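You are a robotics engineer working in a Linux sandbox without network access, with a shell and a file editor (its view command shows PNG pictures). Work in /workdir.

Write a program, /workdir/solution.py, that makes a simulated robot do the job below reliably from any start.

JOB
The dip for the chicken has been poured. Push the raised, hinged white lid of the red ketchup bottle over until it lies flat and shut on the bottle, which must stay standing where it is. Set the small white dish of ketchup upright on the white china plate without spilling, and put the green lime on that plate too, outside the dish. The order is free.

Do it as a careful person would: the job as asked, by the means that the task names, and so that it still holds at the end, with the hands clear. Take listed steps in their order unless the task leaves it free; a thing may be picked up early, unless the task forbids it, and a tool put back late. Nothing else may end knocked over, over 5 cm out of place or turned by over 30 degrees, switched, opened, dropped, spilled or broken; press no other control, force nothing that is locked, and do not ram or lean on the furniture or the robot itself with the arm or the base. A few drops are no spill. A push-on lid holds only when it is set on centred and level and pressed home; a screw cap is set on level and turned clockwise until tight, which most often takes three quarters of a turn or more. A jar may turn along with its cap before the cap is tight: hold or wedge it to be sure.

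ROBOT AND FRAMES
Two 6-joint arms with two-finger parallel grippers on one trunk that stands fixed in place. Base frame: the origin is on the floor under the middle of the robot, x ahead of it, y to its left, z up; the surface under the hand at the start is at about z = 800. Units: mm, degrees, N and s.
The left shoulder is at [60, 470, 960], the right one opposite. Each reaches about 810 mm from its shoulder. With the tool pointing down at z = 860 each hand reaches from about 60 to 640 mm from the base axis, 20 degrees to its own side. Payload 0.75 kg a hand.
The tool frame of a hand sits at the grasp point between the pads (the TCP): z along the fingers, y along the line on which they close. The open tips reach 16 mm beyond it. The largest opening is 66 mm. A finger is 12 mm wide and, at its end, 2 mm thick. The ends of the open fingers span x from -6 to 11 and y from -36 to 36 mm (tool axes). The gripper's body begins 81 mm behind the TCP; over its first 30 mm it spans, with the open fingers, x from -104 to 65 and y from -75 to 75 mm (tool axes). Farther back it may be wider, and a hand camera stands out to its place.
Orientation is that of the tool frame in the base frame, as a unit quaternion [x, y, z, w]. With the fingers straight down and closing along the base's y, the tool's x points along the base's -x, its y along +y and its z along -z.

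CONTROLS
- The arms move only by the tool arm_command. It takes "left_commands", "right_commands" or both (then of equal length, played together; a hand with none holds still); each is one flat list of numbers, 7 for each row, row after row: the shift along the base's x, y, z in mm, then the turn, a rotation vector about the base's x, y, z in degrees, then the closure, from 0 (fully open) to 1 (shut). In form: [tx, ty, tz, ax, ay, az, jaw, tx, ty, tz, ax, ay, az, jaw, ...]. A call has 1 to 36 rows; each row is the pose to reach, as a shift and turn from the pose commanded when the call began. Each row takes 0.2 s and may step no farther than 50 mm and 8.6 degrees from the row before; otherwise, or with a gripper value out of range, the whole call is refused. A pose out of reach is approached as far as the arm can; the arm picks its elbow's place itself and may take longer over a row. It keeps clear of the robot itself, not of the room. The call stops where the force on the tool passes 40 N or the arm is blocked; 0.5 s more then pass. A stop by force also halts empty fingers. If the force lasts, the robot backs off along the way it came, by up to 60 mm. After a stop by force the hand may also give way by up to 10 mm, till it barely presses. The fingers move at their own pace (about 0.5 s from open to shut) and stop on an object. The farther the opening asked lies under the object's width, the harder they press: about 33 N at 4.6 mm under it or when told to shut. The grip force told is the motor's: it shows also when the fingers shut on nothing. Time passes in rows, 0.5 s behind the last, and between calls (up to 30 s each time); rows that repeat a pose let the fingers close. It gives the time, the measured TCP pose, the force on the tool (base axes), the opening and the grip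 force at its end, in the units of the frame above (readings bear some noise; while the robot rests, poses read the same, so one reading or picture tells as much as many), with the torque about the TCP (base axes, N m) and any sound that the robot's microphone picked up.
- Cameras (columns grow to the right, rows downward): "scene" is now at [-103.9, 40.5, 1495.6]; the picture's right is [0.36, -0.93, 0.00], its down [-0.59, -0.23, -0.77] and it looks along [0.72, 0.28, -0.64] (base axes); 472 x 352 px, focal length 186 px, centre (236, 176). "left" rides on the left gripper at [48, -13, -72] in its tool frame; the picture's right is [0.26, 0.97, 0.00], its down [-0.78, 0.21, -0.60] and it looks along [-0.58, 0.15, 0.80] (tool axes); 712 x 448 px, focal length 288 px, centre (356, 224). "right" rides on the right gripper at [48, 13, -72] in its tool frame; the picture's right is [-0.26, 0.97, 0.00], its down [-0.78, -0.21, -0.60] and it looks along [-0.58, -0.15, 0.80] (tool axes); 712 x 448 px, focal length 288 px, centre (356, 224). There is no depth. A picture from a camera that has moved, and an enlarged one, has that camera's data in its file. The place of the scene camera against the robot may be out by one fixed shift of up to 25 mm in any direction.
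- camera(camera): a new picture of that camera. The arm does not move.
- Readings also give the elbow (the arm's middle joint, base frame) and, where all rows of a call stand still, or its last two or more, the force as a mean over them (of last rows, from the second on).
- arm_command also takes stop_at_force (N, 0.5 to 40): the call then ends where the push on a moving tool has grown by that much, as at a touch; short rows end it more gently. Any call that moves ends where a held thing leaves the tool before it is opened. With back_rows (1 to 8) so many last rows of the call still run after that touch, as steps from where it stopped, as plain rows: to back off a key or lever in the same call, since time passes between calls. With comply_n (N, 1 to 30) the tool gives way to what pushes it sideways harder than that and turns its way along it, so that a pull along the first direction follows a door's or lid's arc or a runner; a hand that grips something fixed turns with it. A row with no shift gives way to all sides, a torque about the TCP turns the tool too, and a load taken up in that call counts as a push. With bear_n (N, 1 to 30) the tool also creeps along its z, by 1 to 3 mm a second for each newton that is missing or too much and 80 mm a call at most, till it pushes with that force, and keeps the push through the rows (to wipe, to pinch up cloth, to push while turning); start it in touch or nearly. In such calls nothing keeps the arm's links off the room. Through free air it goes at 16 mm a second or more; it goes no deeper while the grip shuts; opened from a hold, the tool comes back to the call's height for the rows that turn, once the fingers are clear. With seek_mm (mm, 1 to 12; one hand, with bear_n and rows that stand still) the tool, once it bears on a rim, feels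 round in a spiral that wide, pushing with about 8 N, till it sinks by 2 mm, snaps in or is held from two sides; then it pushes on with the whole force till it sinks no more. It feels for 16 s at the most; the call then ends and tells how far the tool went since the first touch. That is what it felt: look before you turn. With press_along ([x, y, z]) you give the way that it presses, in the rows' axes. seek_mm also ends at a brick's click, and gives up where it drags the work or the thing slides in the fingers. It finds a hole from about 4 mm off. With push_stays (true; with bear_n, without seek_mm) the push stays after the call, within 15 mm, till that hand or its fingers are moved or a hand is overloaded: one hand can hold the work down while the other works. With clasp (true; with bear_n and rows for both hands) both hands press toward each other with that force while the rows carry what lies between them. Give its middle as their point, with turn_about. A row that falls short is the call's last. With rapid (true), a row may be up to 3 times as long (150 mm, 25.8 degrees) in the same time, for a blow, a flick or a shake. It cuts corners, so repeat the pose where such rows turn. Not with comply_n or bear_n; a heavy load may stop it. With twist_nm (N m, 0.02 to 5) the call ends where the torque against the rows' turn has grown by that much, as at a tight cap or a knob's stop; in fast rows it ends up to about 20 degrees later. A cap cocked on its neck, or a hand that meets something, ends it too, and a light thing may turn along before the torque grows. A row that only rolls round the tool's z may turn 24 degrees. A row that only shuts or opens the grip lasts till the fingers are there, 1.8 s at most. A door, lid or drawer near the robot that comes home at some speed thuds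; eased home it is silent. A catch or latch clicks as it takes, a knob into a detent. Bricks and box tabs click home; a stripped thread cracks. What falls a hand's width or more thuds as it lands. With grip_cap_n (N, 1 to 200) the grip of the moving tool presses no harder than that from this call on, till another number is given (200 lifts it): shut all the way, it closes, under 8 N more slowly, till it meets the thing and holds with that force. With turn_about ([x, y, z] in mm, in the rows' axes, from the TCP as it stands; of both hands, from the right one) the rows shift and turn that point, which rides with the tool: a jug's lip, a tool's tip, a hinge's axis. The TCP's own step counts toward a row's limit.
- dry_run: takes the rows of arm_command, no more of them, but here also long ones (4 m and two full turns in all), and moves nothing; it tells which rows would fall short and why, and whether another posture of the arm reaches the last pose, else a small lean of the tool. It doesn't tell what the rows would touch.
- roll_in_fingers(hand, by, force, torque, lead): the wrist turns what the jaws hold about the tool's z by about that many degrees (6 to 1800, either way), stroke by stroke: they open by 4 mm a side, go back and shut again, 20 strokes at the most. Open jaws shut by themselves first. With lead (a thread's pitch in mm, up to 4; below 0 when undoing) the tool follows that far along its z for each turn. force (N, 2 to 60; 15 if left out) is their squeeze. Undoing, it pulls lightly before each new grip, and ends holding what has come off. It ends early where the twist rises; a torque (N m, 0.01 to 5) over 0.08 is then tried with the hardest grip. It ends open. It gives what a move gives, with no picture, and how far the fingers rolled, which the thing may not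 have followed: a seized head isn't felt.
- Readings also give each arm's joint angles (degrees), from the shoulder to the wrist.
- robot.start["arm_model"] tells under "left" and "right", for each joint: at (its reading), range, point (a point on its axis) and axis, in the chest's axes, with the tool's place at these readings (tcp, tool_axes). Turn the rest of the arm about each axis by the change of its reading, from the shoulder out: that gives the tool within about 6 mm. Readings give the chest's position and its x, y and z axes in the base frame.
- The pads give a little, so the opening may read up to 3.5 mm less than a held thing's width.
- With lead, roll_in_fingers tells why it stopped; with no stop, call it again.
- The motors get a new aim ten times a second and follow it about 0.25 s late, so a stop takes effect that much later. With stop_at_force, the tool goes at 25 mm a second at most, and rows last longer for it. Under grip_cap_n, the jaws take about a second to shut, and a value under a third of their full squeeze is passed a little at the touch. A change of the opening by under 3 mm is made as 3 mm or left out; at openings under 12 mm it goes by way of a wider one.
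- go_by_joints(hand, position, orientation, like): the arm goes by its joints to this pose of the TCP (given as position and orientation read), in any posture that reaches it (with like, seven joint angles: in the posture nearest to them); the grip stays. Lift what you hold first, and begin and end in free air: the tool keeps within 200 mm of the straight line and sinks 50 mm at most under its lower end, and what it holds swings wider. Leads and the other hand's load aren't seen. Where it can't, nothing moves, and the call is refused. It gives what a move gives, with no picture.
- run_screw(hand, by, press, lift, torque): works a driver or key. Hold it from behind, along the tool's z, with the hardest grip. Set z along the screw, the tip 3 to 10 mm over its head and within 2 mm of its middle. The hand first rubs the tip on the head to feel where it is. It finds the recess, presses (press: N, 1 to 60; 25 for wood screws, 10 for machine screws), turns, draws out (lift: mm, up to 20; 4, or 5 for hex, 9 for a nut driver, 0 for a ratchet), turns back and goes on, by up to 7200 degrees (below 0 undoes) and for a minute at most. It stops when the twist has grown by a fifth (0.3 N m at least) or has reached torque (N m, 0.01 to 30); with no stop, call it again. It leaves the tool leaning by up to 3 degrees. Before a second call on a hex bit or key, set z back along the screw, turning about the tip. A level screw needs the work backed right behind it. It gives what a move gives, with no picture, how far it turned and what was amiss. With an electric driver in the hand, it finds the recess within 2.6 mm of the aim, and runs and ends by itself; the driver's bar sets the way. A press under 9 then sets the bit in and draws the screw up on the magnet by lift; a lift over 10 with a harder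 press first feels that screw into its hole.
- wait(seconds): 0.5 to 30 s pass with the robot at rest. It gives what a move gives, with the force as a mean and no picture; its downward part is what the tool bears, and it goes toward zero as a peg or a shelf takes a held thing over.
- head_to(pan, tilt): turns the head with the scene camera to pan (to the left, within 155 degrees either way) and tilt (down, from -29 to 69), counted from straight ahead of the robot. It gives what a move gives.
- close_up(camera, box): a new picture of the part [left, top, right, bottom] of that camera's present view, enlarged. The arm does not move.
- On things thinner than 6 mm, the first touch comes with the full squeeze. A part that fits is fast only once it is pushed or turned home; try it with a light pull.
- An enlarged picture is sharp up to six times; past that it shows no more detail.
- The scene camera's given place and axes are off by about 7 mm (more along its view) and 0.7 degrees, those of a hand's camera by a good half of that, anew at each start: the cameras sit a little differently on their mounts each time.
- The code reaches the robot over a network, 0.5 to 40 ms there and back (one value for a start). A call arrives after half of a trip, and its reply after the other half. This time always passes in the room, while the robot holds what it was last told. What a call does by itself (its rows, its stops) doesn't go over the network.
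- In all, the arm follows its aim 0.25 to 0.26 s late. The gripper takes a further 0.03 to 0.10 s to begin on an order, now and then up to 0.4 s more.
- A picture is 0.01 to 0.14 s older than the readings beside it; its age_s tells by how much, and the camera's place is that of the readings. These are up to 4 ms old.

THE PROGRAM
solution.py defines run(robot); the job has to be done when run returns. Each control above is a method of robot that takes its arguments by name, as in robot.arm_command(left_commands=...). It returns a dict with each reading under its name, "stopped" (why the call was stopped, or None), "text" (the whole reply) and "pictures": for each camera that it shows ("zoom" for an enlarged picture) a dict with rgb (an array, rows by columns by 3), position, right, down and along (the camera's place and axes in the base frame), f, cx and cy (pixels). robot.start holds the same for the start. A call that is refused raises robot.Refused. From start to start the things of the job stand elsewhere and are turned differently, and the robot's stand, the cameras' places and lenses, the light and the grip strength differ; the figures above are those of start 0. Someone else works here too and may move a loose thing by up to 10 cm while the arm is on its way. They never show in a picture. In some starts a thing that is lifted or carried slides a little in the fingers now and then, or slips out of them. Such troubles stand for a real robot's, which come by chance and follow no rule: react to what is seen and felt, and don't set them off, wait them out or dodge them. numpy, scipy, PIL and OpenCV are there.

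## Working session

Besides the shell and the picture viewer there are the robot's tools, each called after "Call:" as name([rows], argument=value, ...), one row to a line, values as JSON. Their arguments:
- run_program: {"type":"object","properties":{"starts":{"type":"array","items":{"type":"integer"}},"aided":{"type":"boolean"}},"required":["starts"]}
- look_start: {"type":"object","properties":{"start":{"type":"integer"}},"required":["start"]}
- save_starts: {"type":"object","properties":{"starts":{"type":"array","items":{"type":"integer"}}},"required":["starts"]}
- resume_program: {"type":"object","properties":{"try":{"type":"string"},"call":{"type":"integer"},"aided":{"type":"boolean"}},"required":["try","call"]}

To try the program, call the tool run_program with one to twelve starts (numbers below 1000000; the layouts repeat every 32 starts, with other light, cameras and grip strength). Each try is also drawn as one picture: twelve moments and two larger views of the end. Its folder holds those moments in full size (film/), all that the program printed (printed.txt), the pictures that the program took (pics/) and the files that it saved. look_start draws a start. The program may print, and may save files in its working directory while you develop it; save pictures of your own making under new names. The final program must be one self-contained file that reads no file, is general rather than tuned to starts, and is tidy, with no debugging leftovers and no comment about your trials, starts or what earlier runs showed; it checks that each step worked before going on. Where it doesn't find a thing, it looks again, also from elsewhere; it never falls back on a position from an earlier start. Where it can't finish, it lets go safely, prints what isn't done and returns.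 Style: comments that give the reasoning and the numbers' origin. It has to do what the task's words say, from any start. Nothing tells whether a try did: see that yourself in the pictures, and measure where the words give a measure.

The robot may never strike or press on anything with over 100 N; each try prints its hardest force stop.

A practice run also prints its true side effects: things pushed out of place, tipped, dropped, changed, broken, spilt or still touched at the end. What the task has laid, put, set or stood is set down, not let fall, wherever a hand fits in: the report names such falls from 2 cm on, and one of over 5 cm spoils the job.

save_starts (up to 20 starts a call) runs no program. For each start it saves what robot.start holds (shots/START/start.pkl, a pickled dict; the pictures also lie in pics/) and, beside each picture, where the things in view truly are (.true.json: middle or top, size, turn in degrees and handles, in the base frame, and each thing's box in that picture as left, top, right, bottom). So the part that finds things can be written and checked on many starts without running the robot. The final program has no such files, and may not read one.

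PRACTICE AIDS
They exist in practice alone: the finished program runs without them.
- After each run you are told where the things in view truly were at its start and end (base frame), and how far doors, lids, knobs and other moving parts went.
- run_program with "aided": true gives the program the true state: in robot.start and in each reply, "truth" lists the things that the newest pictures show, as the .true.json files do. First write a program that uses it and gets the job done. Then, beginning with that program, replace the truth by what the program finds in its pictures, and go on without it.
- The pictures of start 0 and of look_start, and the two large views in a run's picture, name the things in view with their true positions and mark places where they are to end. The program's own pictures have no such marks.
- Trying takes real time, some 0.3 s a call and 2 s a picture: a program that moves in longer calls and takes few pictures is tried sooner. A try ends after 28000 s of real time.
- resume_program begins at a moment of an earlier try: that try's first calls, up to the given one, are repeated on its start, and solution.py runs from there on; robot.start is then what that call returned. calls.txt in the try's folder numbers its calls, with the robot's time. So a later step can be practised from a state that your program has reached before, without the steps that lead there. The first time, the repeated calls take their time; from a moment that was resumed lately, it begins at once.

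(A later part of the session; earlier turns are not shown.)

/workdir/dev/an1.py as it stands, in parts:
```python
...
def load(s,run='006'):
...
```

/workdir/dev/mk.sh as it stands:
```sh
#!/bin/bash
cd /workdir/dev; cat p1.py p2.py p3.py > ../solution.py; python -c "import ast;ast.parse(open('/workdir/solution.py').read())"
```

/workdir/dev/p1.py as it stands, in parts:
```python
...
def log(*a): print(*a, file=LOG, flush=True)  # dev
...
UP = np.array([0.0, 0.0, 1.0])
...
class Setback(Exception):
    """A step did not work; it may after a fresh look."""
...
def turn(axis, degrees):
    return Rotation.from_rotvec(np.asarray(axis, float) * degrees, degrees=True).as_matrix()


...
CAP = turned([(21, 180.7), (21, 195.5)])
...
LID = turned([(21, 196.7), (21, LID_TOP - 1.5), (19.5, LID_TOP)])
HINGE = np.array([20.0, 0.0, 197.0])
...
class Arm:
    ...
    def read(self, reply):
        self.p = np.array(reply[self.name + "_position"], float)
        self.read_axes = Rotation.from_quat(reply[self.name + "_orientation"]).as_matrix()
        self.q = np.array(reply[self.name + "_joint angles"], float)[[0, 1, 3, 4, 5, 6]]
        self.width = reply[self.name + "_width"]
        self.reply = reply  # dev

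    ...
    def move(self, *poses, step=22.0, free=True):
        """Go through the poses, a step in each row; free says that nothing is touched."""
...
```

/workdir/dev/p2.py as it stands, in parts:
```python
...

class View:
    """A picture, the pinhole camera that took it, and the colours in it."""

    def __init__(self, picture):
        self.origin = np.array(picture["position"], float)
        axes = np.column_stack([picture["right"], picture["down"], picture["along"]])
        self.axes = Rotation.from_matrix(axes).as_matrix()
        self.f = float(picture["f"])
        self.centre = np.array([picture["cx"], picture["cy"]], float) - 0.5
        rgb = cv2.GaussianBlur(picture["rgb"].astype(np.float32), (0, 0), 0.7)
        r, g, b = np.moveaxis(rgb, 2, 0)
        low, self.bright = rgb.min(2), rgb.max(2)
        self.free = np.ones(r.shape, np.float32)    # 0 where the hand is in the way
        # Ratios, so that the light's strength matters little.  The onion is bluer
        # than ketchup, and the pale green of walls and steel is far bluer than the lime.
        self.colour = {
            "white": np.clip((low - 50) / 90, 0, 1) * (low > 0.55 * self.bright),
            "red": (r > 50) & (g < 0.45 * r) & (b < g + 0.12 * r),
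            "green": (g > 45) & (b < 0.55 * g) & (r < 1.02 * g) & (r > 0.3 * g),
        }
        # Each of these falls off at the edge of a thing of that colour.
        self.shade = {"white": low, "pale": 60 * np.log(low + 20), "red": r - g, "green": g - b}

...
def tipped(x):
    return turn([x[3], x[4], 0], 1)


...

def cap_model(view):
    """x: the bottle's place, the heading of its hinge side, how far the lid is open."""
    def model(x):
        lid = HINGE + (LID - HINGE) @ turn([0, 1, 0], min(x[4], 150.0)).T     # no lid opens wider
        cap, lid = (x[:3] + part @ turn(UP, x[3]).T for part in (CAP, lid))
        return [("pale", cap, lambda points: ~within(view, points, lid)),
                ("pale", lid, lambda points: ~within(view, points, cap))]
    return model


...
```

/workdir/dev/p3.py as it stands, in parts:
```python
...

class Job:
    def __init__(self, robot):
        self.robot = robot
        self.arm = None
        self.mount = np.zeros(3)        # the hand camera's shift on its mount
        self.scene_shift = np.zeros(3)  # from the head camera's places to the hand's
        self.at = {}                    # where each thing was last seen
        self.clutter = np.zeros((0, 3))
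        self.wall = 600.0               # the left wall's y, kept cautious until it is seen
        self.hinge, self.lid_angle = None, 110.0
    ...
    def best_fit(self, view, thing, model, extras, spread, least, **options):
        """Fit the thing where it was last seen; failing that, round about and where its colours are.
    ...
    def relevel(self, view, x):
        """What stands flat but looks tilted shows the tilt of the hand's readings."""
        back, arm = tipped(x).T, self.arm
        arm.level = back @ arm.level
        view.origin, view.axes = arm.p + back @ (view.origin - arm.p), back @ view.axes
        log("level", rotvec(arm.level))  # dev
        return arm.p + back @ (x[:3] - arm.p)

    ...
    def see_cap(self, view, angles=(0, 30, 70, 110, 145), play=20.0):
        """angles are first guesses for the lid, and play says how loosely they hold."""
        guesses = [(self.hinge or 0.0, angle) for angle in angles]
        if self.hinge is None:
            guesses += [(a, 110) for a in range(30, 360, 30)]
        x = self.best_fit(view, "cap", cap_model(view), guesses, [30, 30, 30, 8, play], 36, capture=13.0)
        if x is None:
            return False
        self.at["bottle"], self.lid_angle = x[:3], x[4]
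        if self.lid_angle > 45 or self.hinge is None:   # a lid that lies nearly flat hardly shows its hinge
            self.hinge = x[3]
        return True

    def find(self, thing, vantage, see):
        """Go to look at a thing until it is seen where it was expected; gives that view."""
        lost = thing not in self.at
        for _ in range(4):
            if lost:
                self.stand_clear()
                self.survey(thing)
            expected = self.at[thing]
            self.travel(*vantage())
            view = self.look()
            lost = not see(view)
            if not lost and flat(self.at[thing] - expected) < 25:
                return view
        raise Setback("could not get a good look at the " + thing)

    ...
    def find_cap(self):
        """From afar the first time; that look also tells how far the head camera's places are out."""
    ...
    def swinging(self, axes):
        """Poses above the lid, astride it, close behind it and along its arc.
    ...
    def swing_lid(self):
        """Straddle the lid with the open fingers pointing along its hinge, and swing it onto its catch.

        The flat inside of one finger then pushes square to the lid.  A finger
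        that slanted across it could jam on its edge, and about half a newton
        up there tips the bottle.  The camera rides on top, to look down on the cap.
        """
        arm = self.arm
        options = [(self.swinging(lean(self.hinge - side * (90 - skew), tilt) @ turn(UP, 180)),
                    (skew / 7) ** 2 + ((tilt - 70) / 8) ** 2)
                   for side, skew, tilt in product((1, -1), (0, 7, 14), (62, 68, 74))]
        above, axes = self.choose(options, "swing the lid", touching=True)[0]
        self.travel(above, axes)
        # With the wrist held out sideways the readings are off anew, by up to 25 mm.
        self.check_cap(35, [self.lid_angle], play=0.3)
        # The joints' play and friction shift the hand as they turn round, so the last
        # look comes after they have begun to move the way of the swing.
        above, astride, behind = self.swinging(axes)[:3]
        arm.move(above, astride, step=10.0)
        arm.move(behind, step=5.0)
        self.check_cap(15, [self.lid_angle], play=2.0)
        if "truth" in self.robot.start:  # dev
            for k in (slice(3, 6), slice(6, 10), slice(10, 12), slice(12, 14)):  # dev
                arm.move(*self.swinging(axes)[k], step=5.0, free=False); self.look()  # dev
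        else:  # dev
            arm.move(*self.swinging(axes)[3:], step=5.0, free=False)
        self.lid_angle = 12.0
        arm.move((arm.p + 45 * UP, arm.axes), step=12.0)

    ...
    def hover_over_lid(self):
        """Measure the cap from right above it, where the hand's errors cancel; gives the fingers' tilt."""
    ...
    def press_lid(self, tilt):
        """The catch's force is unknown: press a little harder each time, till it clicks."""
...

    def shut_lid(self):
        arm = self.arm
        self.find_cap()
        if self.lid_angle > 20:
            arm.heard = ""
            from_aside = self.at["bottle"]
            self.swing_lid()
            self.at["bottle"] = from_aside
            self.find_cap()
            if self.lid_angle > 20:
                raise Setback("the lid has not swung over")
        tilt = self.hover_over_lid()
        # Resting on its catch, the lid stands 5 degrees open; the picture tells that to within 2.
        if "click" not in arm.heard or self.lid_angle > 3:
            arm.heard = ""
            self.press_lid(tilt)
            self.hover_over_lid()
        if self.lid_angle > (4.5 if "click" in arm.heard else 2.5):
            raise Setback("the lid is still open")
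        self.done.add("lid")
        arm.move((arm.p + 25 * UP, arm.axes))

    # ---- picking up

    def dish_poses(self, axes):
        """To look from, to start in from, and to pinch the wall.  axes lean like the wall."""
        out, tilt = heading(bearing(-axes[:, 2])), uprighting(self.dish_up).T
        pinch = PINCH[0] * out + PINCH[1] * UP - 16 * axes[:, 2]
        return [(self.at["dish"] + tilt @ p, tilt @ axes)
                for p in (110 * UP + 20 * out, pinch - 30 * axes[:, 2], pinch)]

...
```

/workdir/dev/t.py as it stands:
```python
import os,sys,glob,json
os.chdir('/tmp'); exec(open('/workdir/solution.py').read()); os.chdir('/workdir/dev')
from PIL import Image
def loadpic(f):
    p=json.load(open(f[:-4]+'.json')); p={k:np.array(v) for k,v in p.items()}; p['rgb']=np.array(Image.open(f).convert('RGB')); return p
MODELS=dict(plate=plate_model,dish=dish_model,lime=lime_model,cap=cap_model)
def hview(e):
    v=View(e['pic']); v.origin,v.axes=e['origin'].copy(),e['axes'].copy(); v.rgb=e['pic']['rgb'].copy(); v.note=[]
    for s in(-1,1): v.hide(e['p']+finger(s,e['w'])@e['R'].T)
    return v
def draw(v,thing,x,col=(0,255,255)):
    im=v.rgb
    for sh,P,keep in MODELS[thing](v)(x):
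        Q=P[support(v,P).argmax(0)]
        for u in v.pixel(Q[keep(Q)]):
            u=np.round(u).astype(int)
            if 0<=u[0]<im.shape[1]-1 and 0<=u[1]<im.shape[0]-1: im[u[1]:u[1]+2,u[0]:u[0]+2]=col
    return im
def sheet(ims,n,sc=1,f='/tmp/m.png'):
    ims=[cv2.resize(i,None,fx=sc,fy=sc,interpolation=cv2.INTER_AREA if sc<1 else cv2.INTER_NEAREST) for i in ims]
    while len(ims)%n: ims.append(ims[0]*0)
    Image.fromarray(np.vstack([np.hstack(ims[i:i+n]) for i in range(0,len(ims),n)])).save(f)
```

View /tmp/m.png

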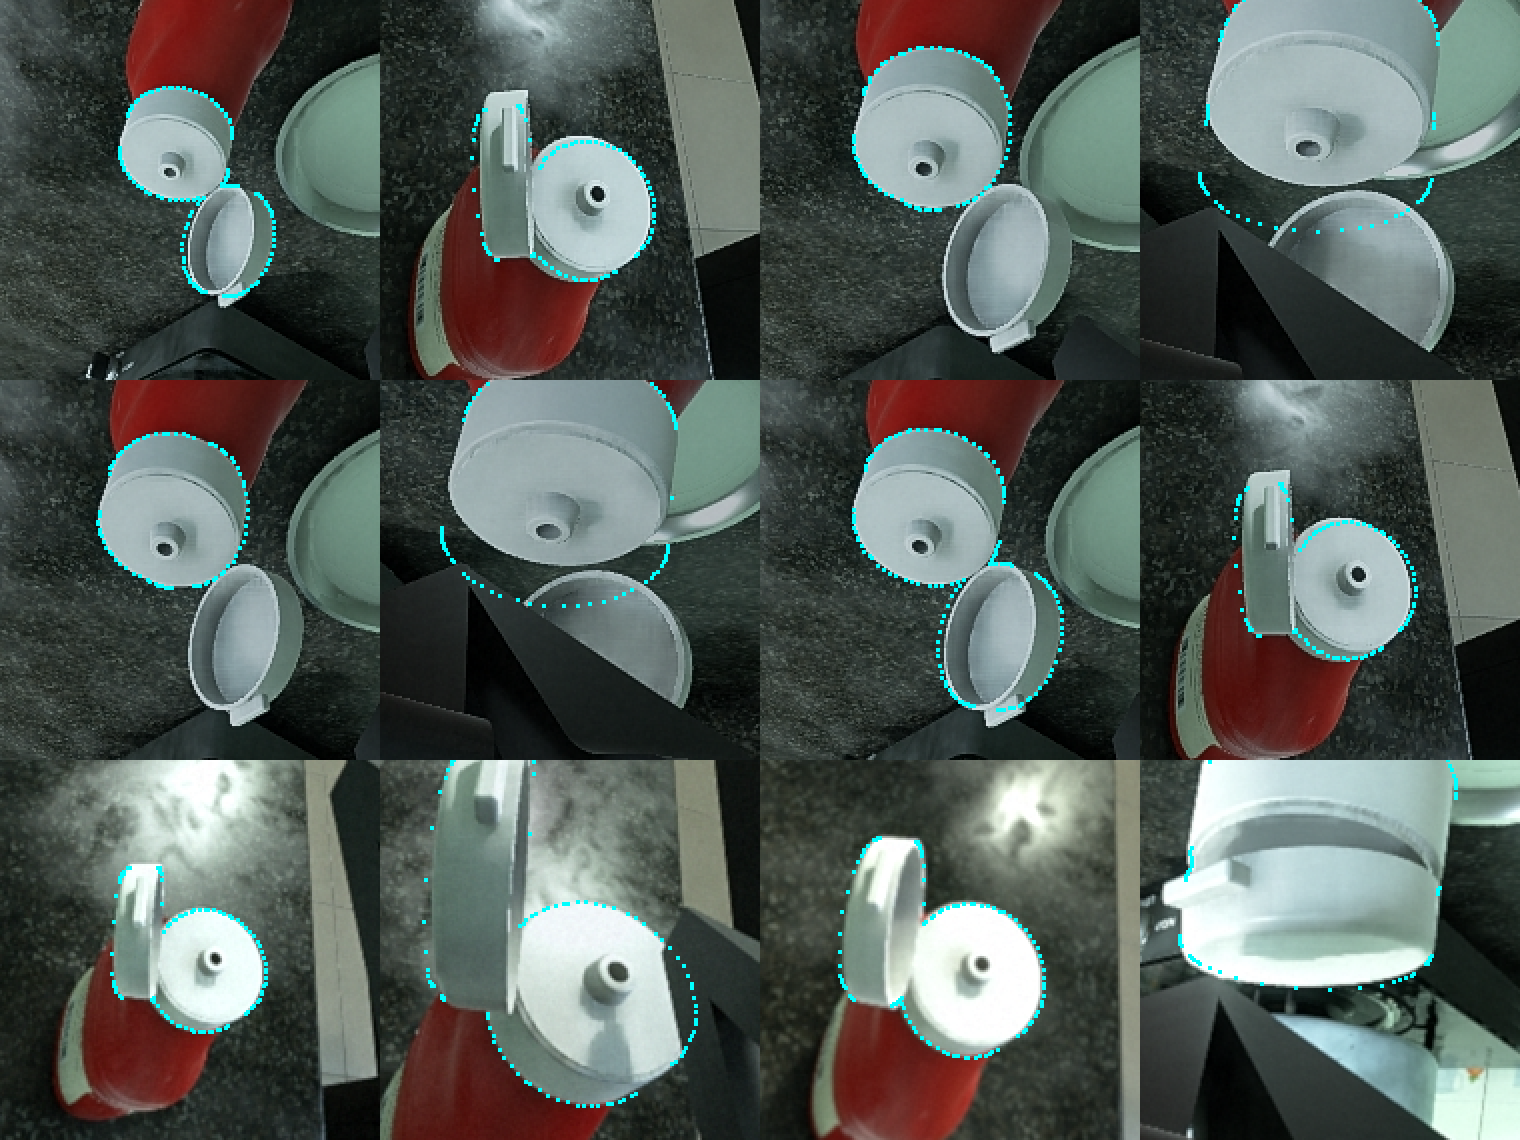

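```bash
cd /workdir; python - <<'E'
s=open('dev/p2.py').read()
a=s.index('def cap_model(view)'); b=s.index('        return [("pale", cap')
s=s[:a]+'''def cap_model(view):
    """x: the bottle's place, the cap's tilt about x and y, the hinge's heading, the lid's angle."""
    def model(x):
        lid = HINGE + (LID - HINGE) @ turn([0, 1, 0], np.clip(x[6], -4, 150)).T
        pivot, axes = HINGE[2] * UP, tipped(x) @ turn(UP, x[5])
        cap, lid = (x[:3] + pivot + (part - pivot) @ axes.T for part in (CAP, lid))
'''+s[b:]
s=s.replace('"pale": 60 * np.log(low + 20)','"pale": 60 * np.log(np.maximum(low, DARK) + 20)').replace('class View:','DARK = 0\nclass View:')
open('dev/p2.py','w').write(s)
s=open('dev/p3.py').read()
a=s.index('        guesses = [(self.hinge or 0.0, angle)'); b=s.index('    def find(self')
s=s[:a]+'''        guesses = [(0, 0, self.hinge or 0.0, angle) for angle in angles]
        if self.hinge is None:
            guesses += [(0, 0, a, 110) for a in range(30, 360, 30)]
        x = self.best_fit(view, "cap", cap_model(view), guesses, [30, 30, 30, TS, TS, 8, play], 36, capture=13.0)
        if x is None:
            return False
        self.at["bottle"], self.lid_angle = x[:3], x[6]
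        if self.lid_angle > 45 or self.hinge is None:   # a lid that lies nearly flat hardly shows its hinge
            self.hinge = x[5]
        return True

'''+s[b:]
s=s.replace('class Job:','TS = 4\nclass Job:')
open('dev/p3.py','w').write(s)
E
dev/mk.sh; cd dev; cat > capset.py <<'E'
from t import *
S=[]
for f in sorted(glob.glob('../runs/01[5-9]_*/log.pkl')+glob.glob('../runs/02*/log.pkl')):
    D=pickle.load(open(f,'rb')); hinge=None
    for i,e in enumerate(D['pics']):
        if not e['fits'] or e['fits'][-1][0]!='cap' or not e['truth']: continue
        x=e['fits'][-1][1]; x=x if len(x)==7 else np.r_[x[:3],0,0,x[3:]]
        ang=[t['now'] for t in e['truth'] if 'flip' in t['name']]
        if not ang: continue
        kind='top' if e['R'][2,0]>0 else 'hover' if e['w']<20 else 'vant'
        if hinge is None: hinge=x[5]
        if kind=='hover' and ang[0]>30: continue
        S.append(dict(e=e,x=x,ang=ang[0],kind=kind,name=f.split('/')[2]+f'#{i}',hinge=hinge))
pickle.dump(S,open('/tmp/capset.pkl','wb')); print(len(S))
E
python capset.py; cat > capbench.py <<'E'
import t
from t import *
class RB: start={}
S=pickle.load(open('/tmp/capset.pkl','rb'))
t.DARK=float(sys.argv[1]); t.TS=float(sys.argv[2]); verbose=len(sys.argv)>3
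last=[]
t.log=lambda *a:last.append(a)
rng=np.random.default_rng(0); R={}
for s in S:
    v=hview(s['e']); j=Job(RB()); j.at['bottle']=s['x'][:3]+rng.normal(0,3,3); j.hinge=s['hinge']
    ok=j.see_cap(v,*{'top':([s['ang']+rng.normal(0,1.5)],2),'hover':([0,12],20),'vant':((0,30,70,110,145),20)}[s['kind']])
    _,x,c,n=last[-1][:4]; k=s['kind']+('O' if s['ang']>45 else 'S')
    R.setdefault(k,[]).append((x[6]-s['ang'],c/n,ok))
    if verbose and (sys.argv[3] in k): print(s['name'],k,s['ang'],x,c,n,ok)
for k,r in R.items():
    r=np.array(r); print(sys.argv[1:3],k,len(r),'angle err mean %.1f sd %.1f max %.1f'%(r[:,0].mean(),r[:,0].std(),abs(r[:,0]).max()),'inl mean %.2f min %.2f'%(r[:,1].mean(),r[:,1].min()),'fail',int((1-r[:,2]).sum()))
E
(python capbench.py 0 0.01; python capbench.py 0 4) > /tmp/a.txt & (python capbench.py 50 4; python capbench.py 50 2) > /tmp/b.txt; wait; cat /tmp/a.txt /tmp/b.txt
```

```text
145
['0', '0.01'] vantO 43 angle err mean -0.7 sd 4.1 max 25.1 inl mean 0.87 min 0.69 fail 0
['0', '0.01'] hoverS 53 angle err mean -0.9 sd 1.6 max 4.6 inl mean 0.82 min 0.61 fail 0
['0', '0.01'] vantS 21 angle err mean -1.1 sd 1.9 max 6.8 inl mean 0.90 min 0.76 fail 0
['0', '0.01'] topO 28 angle err mean -2.5 sd 3.2 max 10.6 inl mean 0.83 min 0.44 fail 1
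['0', '4'] vantO 43 angle err mean 1.4 sd 0.6 max 2.7 inl mean 0.91 min 0.78 fail 0
['0', '4'] hoverS 53 angle err mean -1.7 sd 0.8 max 4.5 inl mean 0.87 min 0.76 fail 0
['0', '4'] vantS 21 angle err mean -0.7 sd 0.7 max 1.8 inl mean 0.93 min 0.88 fail 0
['0', '4'] topO 28 angle err mean 0.4 sd 1.3 max 2.9 inl mean 0.89 min 0.65 fail 0
['50', '4'] vantO 43 angle err mean 1.2 sd 0.5 max 2.2 inl mean 0.91 min 0.78 fail 0
['50', '4'] hoverS 53 angle err mean -1.8 sd 0.9 max 4.6 inl mean 0.86 min 0.74 fail 0
['50', '4'] vantS 21 angle err mean -0.7 sd 0.5 max 2.0 inl mean 0.92 min 0.88 fail 0
['50', '4'] topO 28 angle err mean 0.6 sd 1.3 max 3.0 inl mean 0.87 min 0.30 fail 1
['50', '2'] vantO 43 angle err mean 0.9 sd 0.8 max 2.7 inl mean 0.91 min 0.77 fail 0
['50', '2'] hoverS 53 angle err mean -1.8 sd 0.9 max 4.8 inl mean 0.86 min 0.75 fail 0
['50', '2'] vantS 21 angle err mean -0.8 sd 0.6 max 2.2 inl mean 0.92 min 0.87 fail 0
['50', '2'] topO 28 angle err mean 0.1 sd 1.5 max 3.6 inl mean 0.89 min 0.62 fail 0
```

```bash
cd /workdir/dev; python capbench.py 0 4 O | grep -E "017|018" | cut -c1-110 > /tmp/a.txt & python capbench.py 0 4 S | grep -E "017|018" | cut -c1-110 > /tmp/b.txt; wait; cat /tmp/a.txt; grep -E "start(39|36|32|27|5)#" /tmp/b.txt; awk '{print $2,$3,$(NF-3)}' /tmp/b.txt | tr -d ']' | sort -k1,1 -k2,2n | awk '{printf "%s:%s>%s  ", substr($1,1,1),$2,$3}'
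```

```text
017_start19#4 vantO 110.0 [ 454.3 -126.9  800.4    0.3   -1.7   -1.6  110.5] 124 130 True
017_start19#5 topO 110.0 [ 450.9 -119.   794.9    0.8   -2.3    0.   111.1] 127 128 True
017_start19#6 topO 110.0 [ 452.  -120.   794.8    1.8   -2.2   -0.2  111.8] 100 105 True
017_start27#4 vantO 110.0 [455.1 -88.2 794.5   1.2  -2.1  -1.9 112.5] 122 131 True
017_start27#5 topO 110.0 [448.8 -84.7 787.4   0.2  -1.1  -2.2 109.1] 116 120 True
017_start27#6 topO 110.0 [447.9 -84.9 790.5   0.2  -2.4  -2.4 111.1] 97 106 True
017_start3#4 vantO 110.0 [402.9  51.8 795.5   1.9   1.7 361.2 111.5] 121 131 True
017_start3#5 topO 110.0 [400.9  49.8 801.9  -0.8   0.3 360.  111.5] 124 125 True
017_start3#6 topO 110.0 [404.2  49.9 804.3  -0.6   0.3 360.  111.8] 89 102 True
017_start4#4 vantO 110.0 [407.  -38.2 788.2   1.9  -2.7  -3.9 111.5] 124 131 True
017_start4#5 topO 110.0 [394.2 -37.4 770.6  -1.   -3.3  -5.  109.1] 110 111 True
017_start4#6 topO 110.0 [387.2 -36.4 776.8  -0.8  -3.8  -5.9 109.8] 75 87 True
017_start5#4 vantO 110.0 [451.1 -56.3 796.    3.   -0.3  -1.5 111.1] 122 131 True
017_start5#5 topO 110.0 [450.8 -47.8 792.7   1.4  -1.5  -0.6 110.8] 125 126 True
017_start5#6 topO 110.0 [452.2 -49.6 794.4   2.4  -0.9  -0.7 110.2] 86 107 True
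017_start8#4 vantO 110.0 [404.6 -10.7 790.9   1.1  -1.3  -2.8 110.6] 122 131 True
017_start8#5 topO 110.0 [387.3  -7.1 771.6   0.1  -1.3  -3.6 109. ] 95 113 True
017_start8#6 topO 110.0 [382.   -5.8 775.9   0.7  -2.6  -4.6 111. ] 59 74 True
017_start8#7 vantO 110.0 [402.5 -10.5 792.    0.6  -2.7  -2.9 111.7] 113 114 True
017_start8#8 topO 110.0 [387.5  -6.9 771.6  -0.2  -3.1  -2.6 111.6] 113 118 True
017_start8#9 topO 110.0 [382.7  -5.9 776.1   0.7  -2.8  -4.3 111.3] 58 88 True
017_start8#10 vantO 110.0 [402.3 -10.1 792.1   0.7  -2.7  -2.9 111.5] 110 113 True
017_start8#11 topO 110.0 [387.5  -7.3 771.4   0.1  -1.7  -2.8 109.6] 121 123 True
017_start8#12 topO 110.0 [382.8  -6.8 775.2   0.9  -1.6  -4.5 110. ] 63 97 True
018_start32#4 vantO 110.0 [451.8 -97.  800.3   0.6  -0.2   0.5 111.2] 118 127 True
018_start32#5 topO 110.0 [441.5 -91.1 790.8  -0.4  -0.    0.3 111.1] 128 129 True
018_start32#6 topO 110.0 [444.3 -90.7 792.3   0.5  -0.3  -0.5 112.9] 100 131 True
018_start36#4 vantO 110.0 [409.9 -36.2 788.5   1.3  -2.2  -4.  110.7] 110 133 True
018_start36#5 topO 110.0 [395.7 -38.2 769.7  -1.5  -5.1  -4.5 110. ] 93 111 True
018_start36#6 topO 110.0 [385.7 -37.  778.2  -0.8  -4.6  -5.5 109.6] 75 97 True
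018_start38#4 vantO 110.0 [455.9 -71.9 803.    0.5  -2.6  -4.5 110.3] 118 128 True
018_start38#5 vantO 110.0 [457.7 -70.1 798.9   1.1  -2.3  -3.3 111.5] 119 134 True
018_start38#6 topO 110.0 [464.3 -65.6 802.1  -1.4  -5.1  -2.1 110.7] 116 128 True
018_start38#7 topO 110.0 [463.8 -66.4 805.8  -0.6  -3.4  -2.5 109.5] 108 118 True
018_start39#4 vantO 110.0 [451.9  21.5 793.5   3.2  -3.4 353.2 110.5] 120 130 True
018_start39#5 topO 110.0 [460.2  25.3 784.6  -2.   -6.1 356.  107.6] 110 111 True
018_start39#6 vantO 110.0 [455.   23.9 794.6   3.2  -3.7 354.2 110.6] 103 132 True
018_start39#8 vantO 110.1 [453.7  24.2 793.5   3.2  -3.5 353.4 110.9] 119 131 True
018_start39#10 vantO 110.1 [453.   23.7 793.4   3.1  -4.2 353.3 111.6] 118 130 True
018_start39#11 topO 110.1 [459.2  24.6 784.4  -2.   -7.1 355.7 109.3] 110 110 True
018_start40#4 vantO 110.0 [403.4 -10.4 790.6   1.   -1.8  -3.2 110.7] 121 130 True
018_start40#5 topO 110.0 [390.5  -7.9 771.6  -0.2  -1.   -2.9 108. ] 123 124 True
018_start40#6 topO 110.0 [384.   -7.2 776.6   0.2  -2.2  -4.9 110.1] 88 108 True
018_start59#4 vantO 110.0 [454.  -85.9 796.1   1.   -2.   -1.5 112. ] 123 133 True
018_start59#5 topO 110.0 [448.4 -83.  785.9  -0.5  -3.6  -1.7 112.7] 112 126 True
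018_start59#6 topO 110.0 [447.7 -83.5 790.7  -0.1  -2.4  -2.9 111.3] 99 120 True
017_start27#12 vantS 5.3 [456.1 -89.5 792.5   0.8   0.2  -3.7   4.3] 73 80 True
017_start27#13 hoverS 5.3 [458.4 -85.3 793.7   0.2   0.9  -1.1   3.8] 70 83 True
017_start27#14 vantS -0.0 [455.7 -89.4 792.8   0.6   0.6  -3.4  -1.5] 73 73 True
017_start27#15 hoverS -0.0 [458.7 -85.3 793.9   0.3   0.9  -4.   -1.3] 72 74 True
017_start5#12 vantS 5.1 [451.4 -59.9 794.8   1.8   0.7  -1.9   4.7] 72 78 True
017_start5#13 hoverS 5.1 [456.2 -54.5 795.3   1.4   2.   -5.    4.4] 67 79 True
017_start5#14 hoverS -0.0 [455.6 -54.8 795.5   1.3   2.1  -3.2  -1.4] 68 74 True
018_start32#11 vantS 9.3 [451.3 -98.7 797.5   0.7   1.3   3.8   9.2] 78 85 True
018_start32#12 hoverS 9.3 [452.5 -94.4 802.   -2.    2.5   2.2   4.8] 69 81 True
018_start32#13 hoverS -0.0 [453.3 -95.  800.6  -1.3   3.4   0.6  -1.6] 55 63 True
018_start36#11 vantS 5.2 [407.1 -37.9 784.2   1.   -2.1  -5.1   5. ] 72 75 True
018_start36#12 hoverS 5.2 [411.4 -35.3 790.3  -0.1  -1.4  -4.3   3.1] 56 67 True
018_start36#13 hoverS -0.0 [411.2 -35.4 789.4  -0.1  -0.8  -6.   -1.3] 62 69 True
h:-0.0>  h:-0.0>-0.6  h:-0.0>-1.2  h:-0.0>-1.3  h:-0.0>-1.3  h:-0.0>-1.4  h:-0.0>-1.5  h:-0.0>-1.6  h:-0.0>-1.6  h:-0.0>-1.6  h:-0.0>-2.3  h:5.1>3.4  h:5.1>3.7  h:5.1>4.4  h:5.2>3.1  h:5.2>3.7  h:5.2>4.4  h:5.3>3.2  h:5.3>3.3  h:5.3>3.8  h:8.7>6.5  h:9.3>4.8  v:-0.0>-1.5  v:5.1>3.5  v:5.1>4.7  v:5.1>5.1  v:5.2>  v:5.2>3.9  v:5.2>5.1  v:5.3>3.5  v:5.3>4.3  v:5.3>5.5  v:8.7>  v:9.3>9.2  
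```

```bash
cd /workdir; python - <<'E'
s=open('dev/p2.py').read()
s=s.replace('"pale": 60 * np.log(np.maximum(low, DARK) + 20)','"pale": 60 * np.log(low + 20)').replace('DARK = 0\nclass View:','class View:')
open('dev/p2.py','w').write(s)
s=open('dev/p3.py').read()
s=s.replace('TS = 4\nclass Job:','class Job:')
a=s.index('        x = self.best_fit(view, "cap"'); b=s.index('    def find(self')
s=s[:a]+'''        spread = [30, 30, 30, 4, 4, 8, play]
        x = self.best_fit(view, "cap", cap_model(view), guesses, spread, 36, capture=13.0)
        if x is None:
            return False
        self.at["bottle"], self.lid_angle = x[:3], x[6]
        if self.lid_angle > 45:     # a lid that lies nearly flat hardly shows its hinge or the tilt
            pivot = HINGE[2] * UP
            self.at["bottle"] = self.relevel(view, np.r_[x[:3] + pivot, x[3:5]]) - pivot
        if self.lid_angle > 45 or self.hinge is None:
            self.hinge = x[5]
        return True

'''+s[b:]
s=s.replace('''arm.move(*self.swinging(axes)[k]''','''arm.move(*self.swinging(arm.axes)[k]''').replace('''arm.move(*self.swinging(axes)[3:]''','''arm.move(*self.swinging(arm.axes)[3:]''')
a=s.index('    def shut_lid('); b=s.index('    # ---- picking up')
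s=s[:a]+'''    def lid_is_shut(self):
        """In the pictures a shut lid measures about -1.5 degrees, and one resting on its catch 3 to 5."""
        return self.lid_angle < (2.5 if "click" in self.arm.heard else 0.5)

    def shut_lid(self):
        arm = self.arm
        self.find_cap()
        if self.lid_angle > 20:
            arm.heard = ""
            from_aside = self.at["bottle"], arm.level
            self.swing_lid()
            self.at["bottle"], arm.level = from_aside
            self.find_cap()
            if self.lid_angle > 20:
                raise Setback("the lid has not swung over")
        tilt = self.hover_over_lid()
        if not self.lid_is_shut():
            arm.heard = ""
            self.press_lid(tilt)
            self.hover_over_lid()
        if not self.lid_is_shut():
            raise Setback("the lid is still open")
        self.done.add("lid")
        arm.move((arm.p + 25 * UP, arm.axes))

'''+s[b:]
open('dev/p3.py','w').write(s)
E
dev/mk.sh; grep -n "def relevel" -A8 dev/p3.py; sed -i 's/^t.DARK=.*; verbose=len(sys.argv)>3/verbose=len(sys.argv)>3/' dev/capbench.py
```

```text
116:    def relevel(self, view, x):
117-        """What stands flat but looks tilted shows the tilt of the hand's readings."""
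118-        back, arm = tipped(x).T, self.arm
119-        arm.level = back @ arm.level
120-        view.origin, view.axes = arm.p + back @ (view.origin - arm.p), back @ view.axes
121-        log("level", rotvec(arm.level))  # dev
122-        return arm.p + back @ (x[:3] - arm.p)
123-
124-    def see_plate(self, view, whole=True):
```

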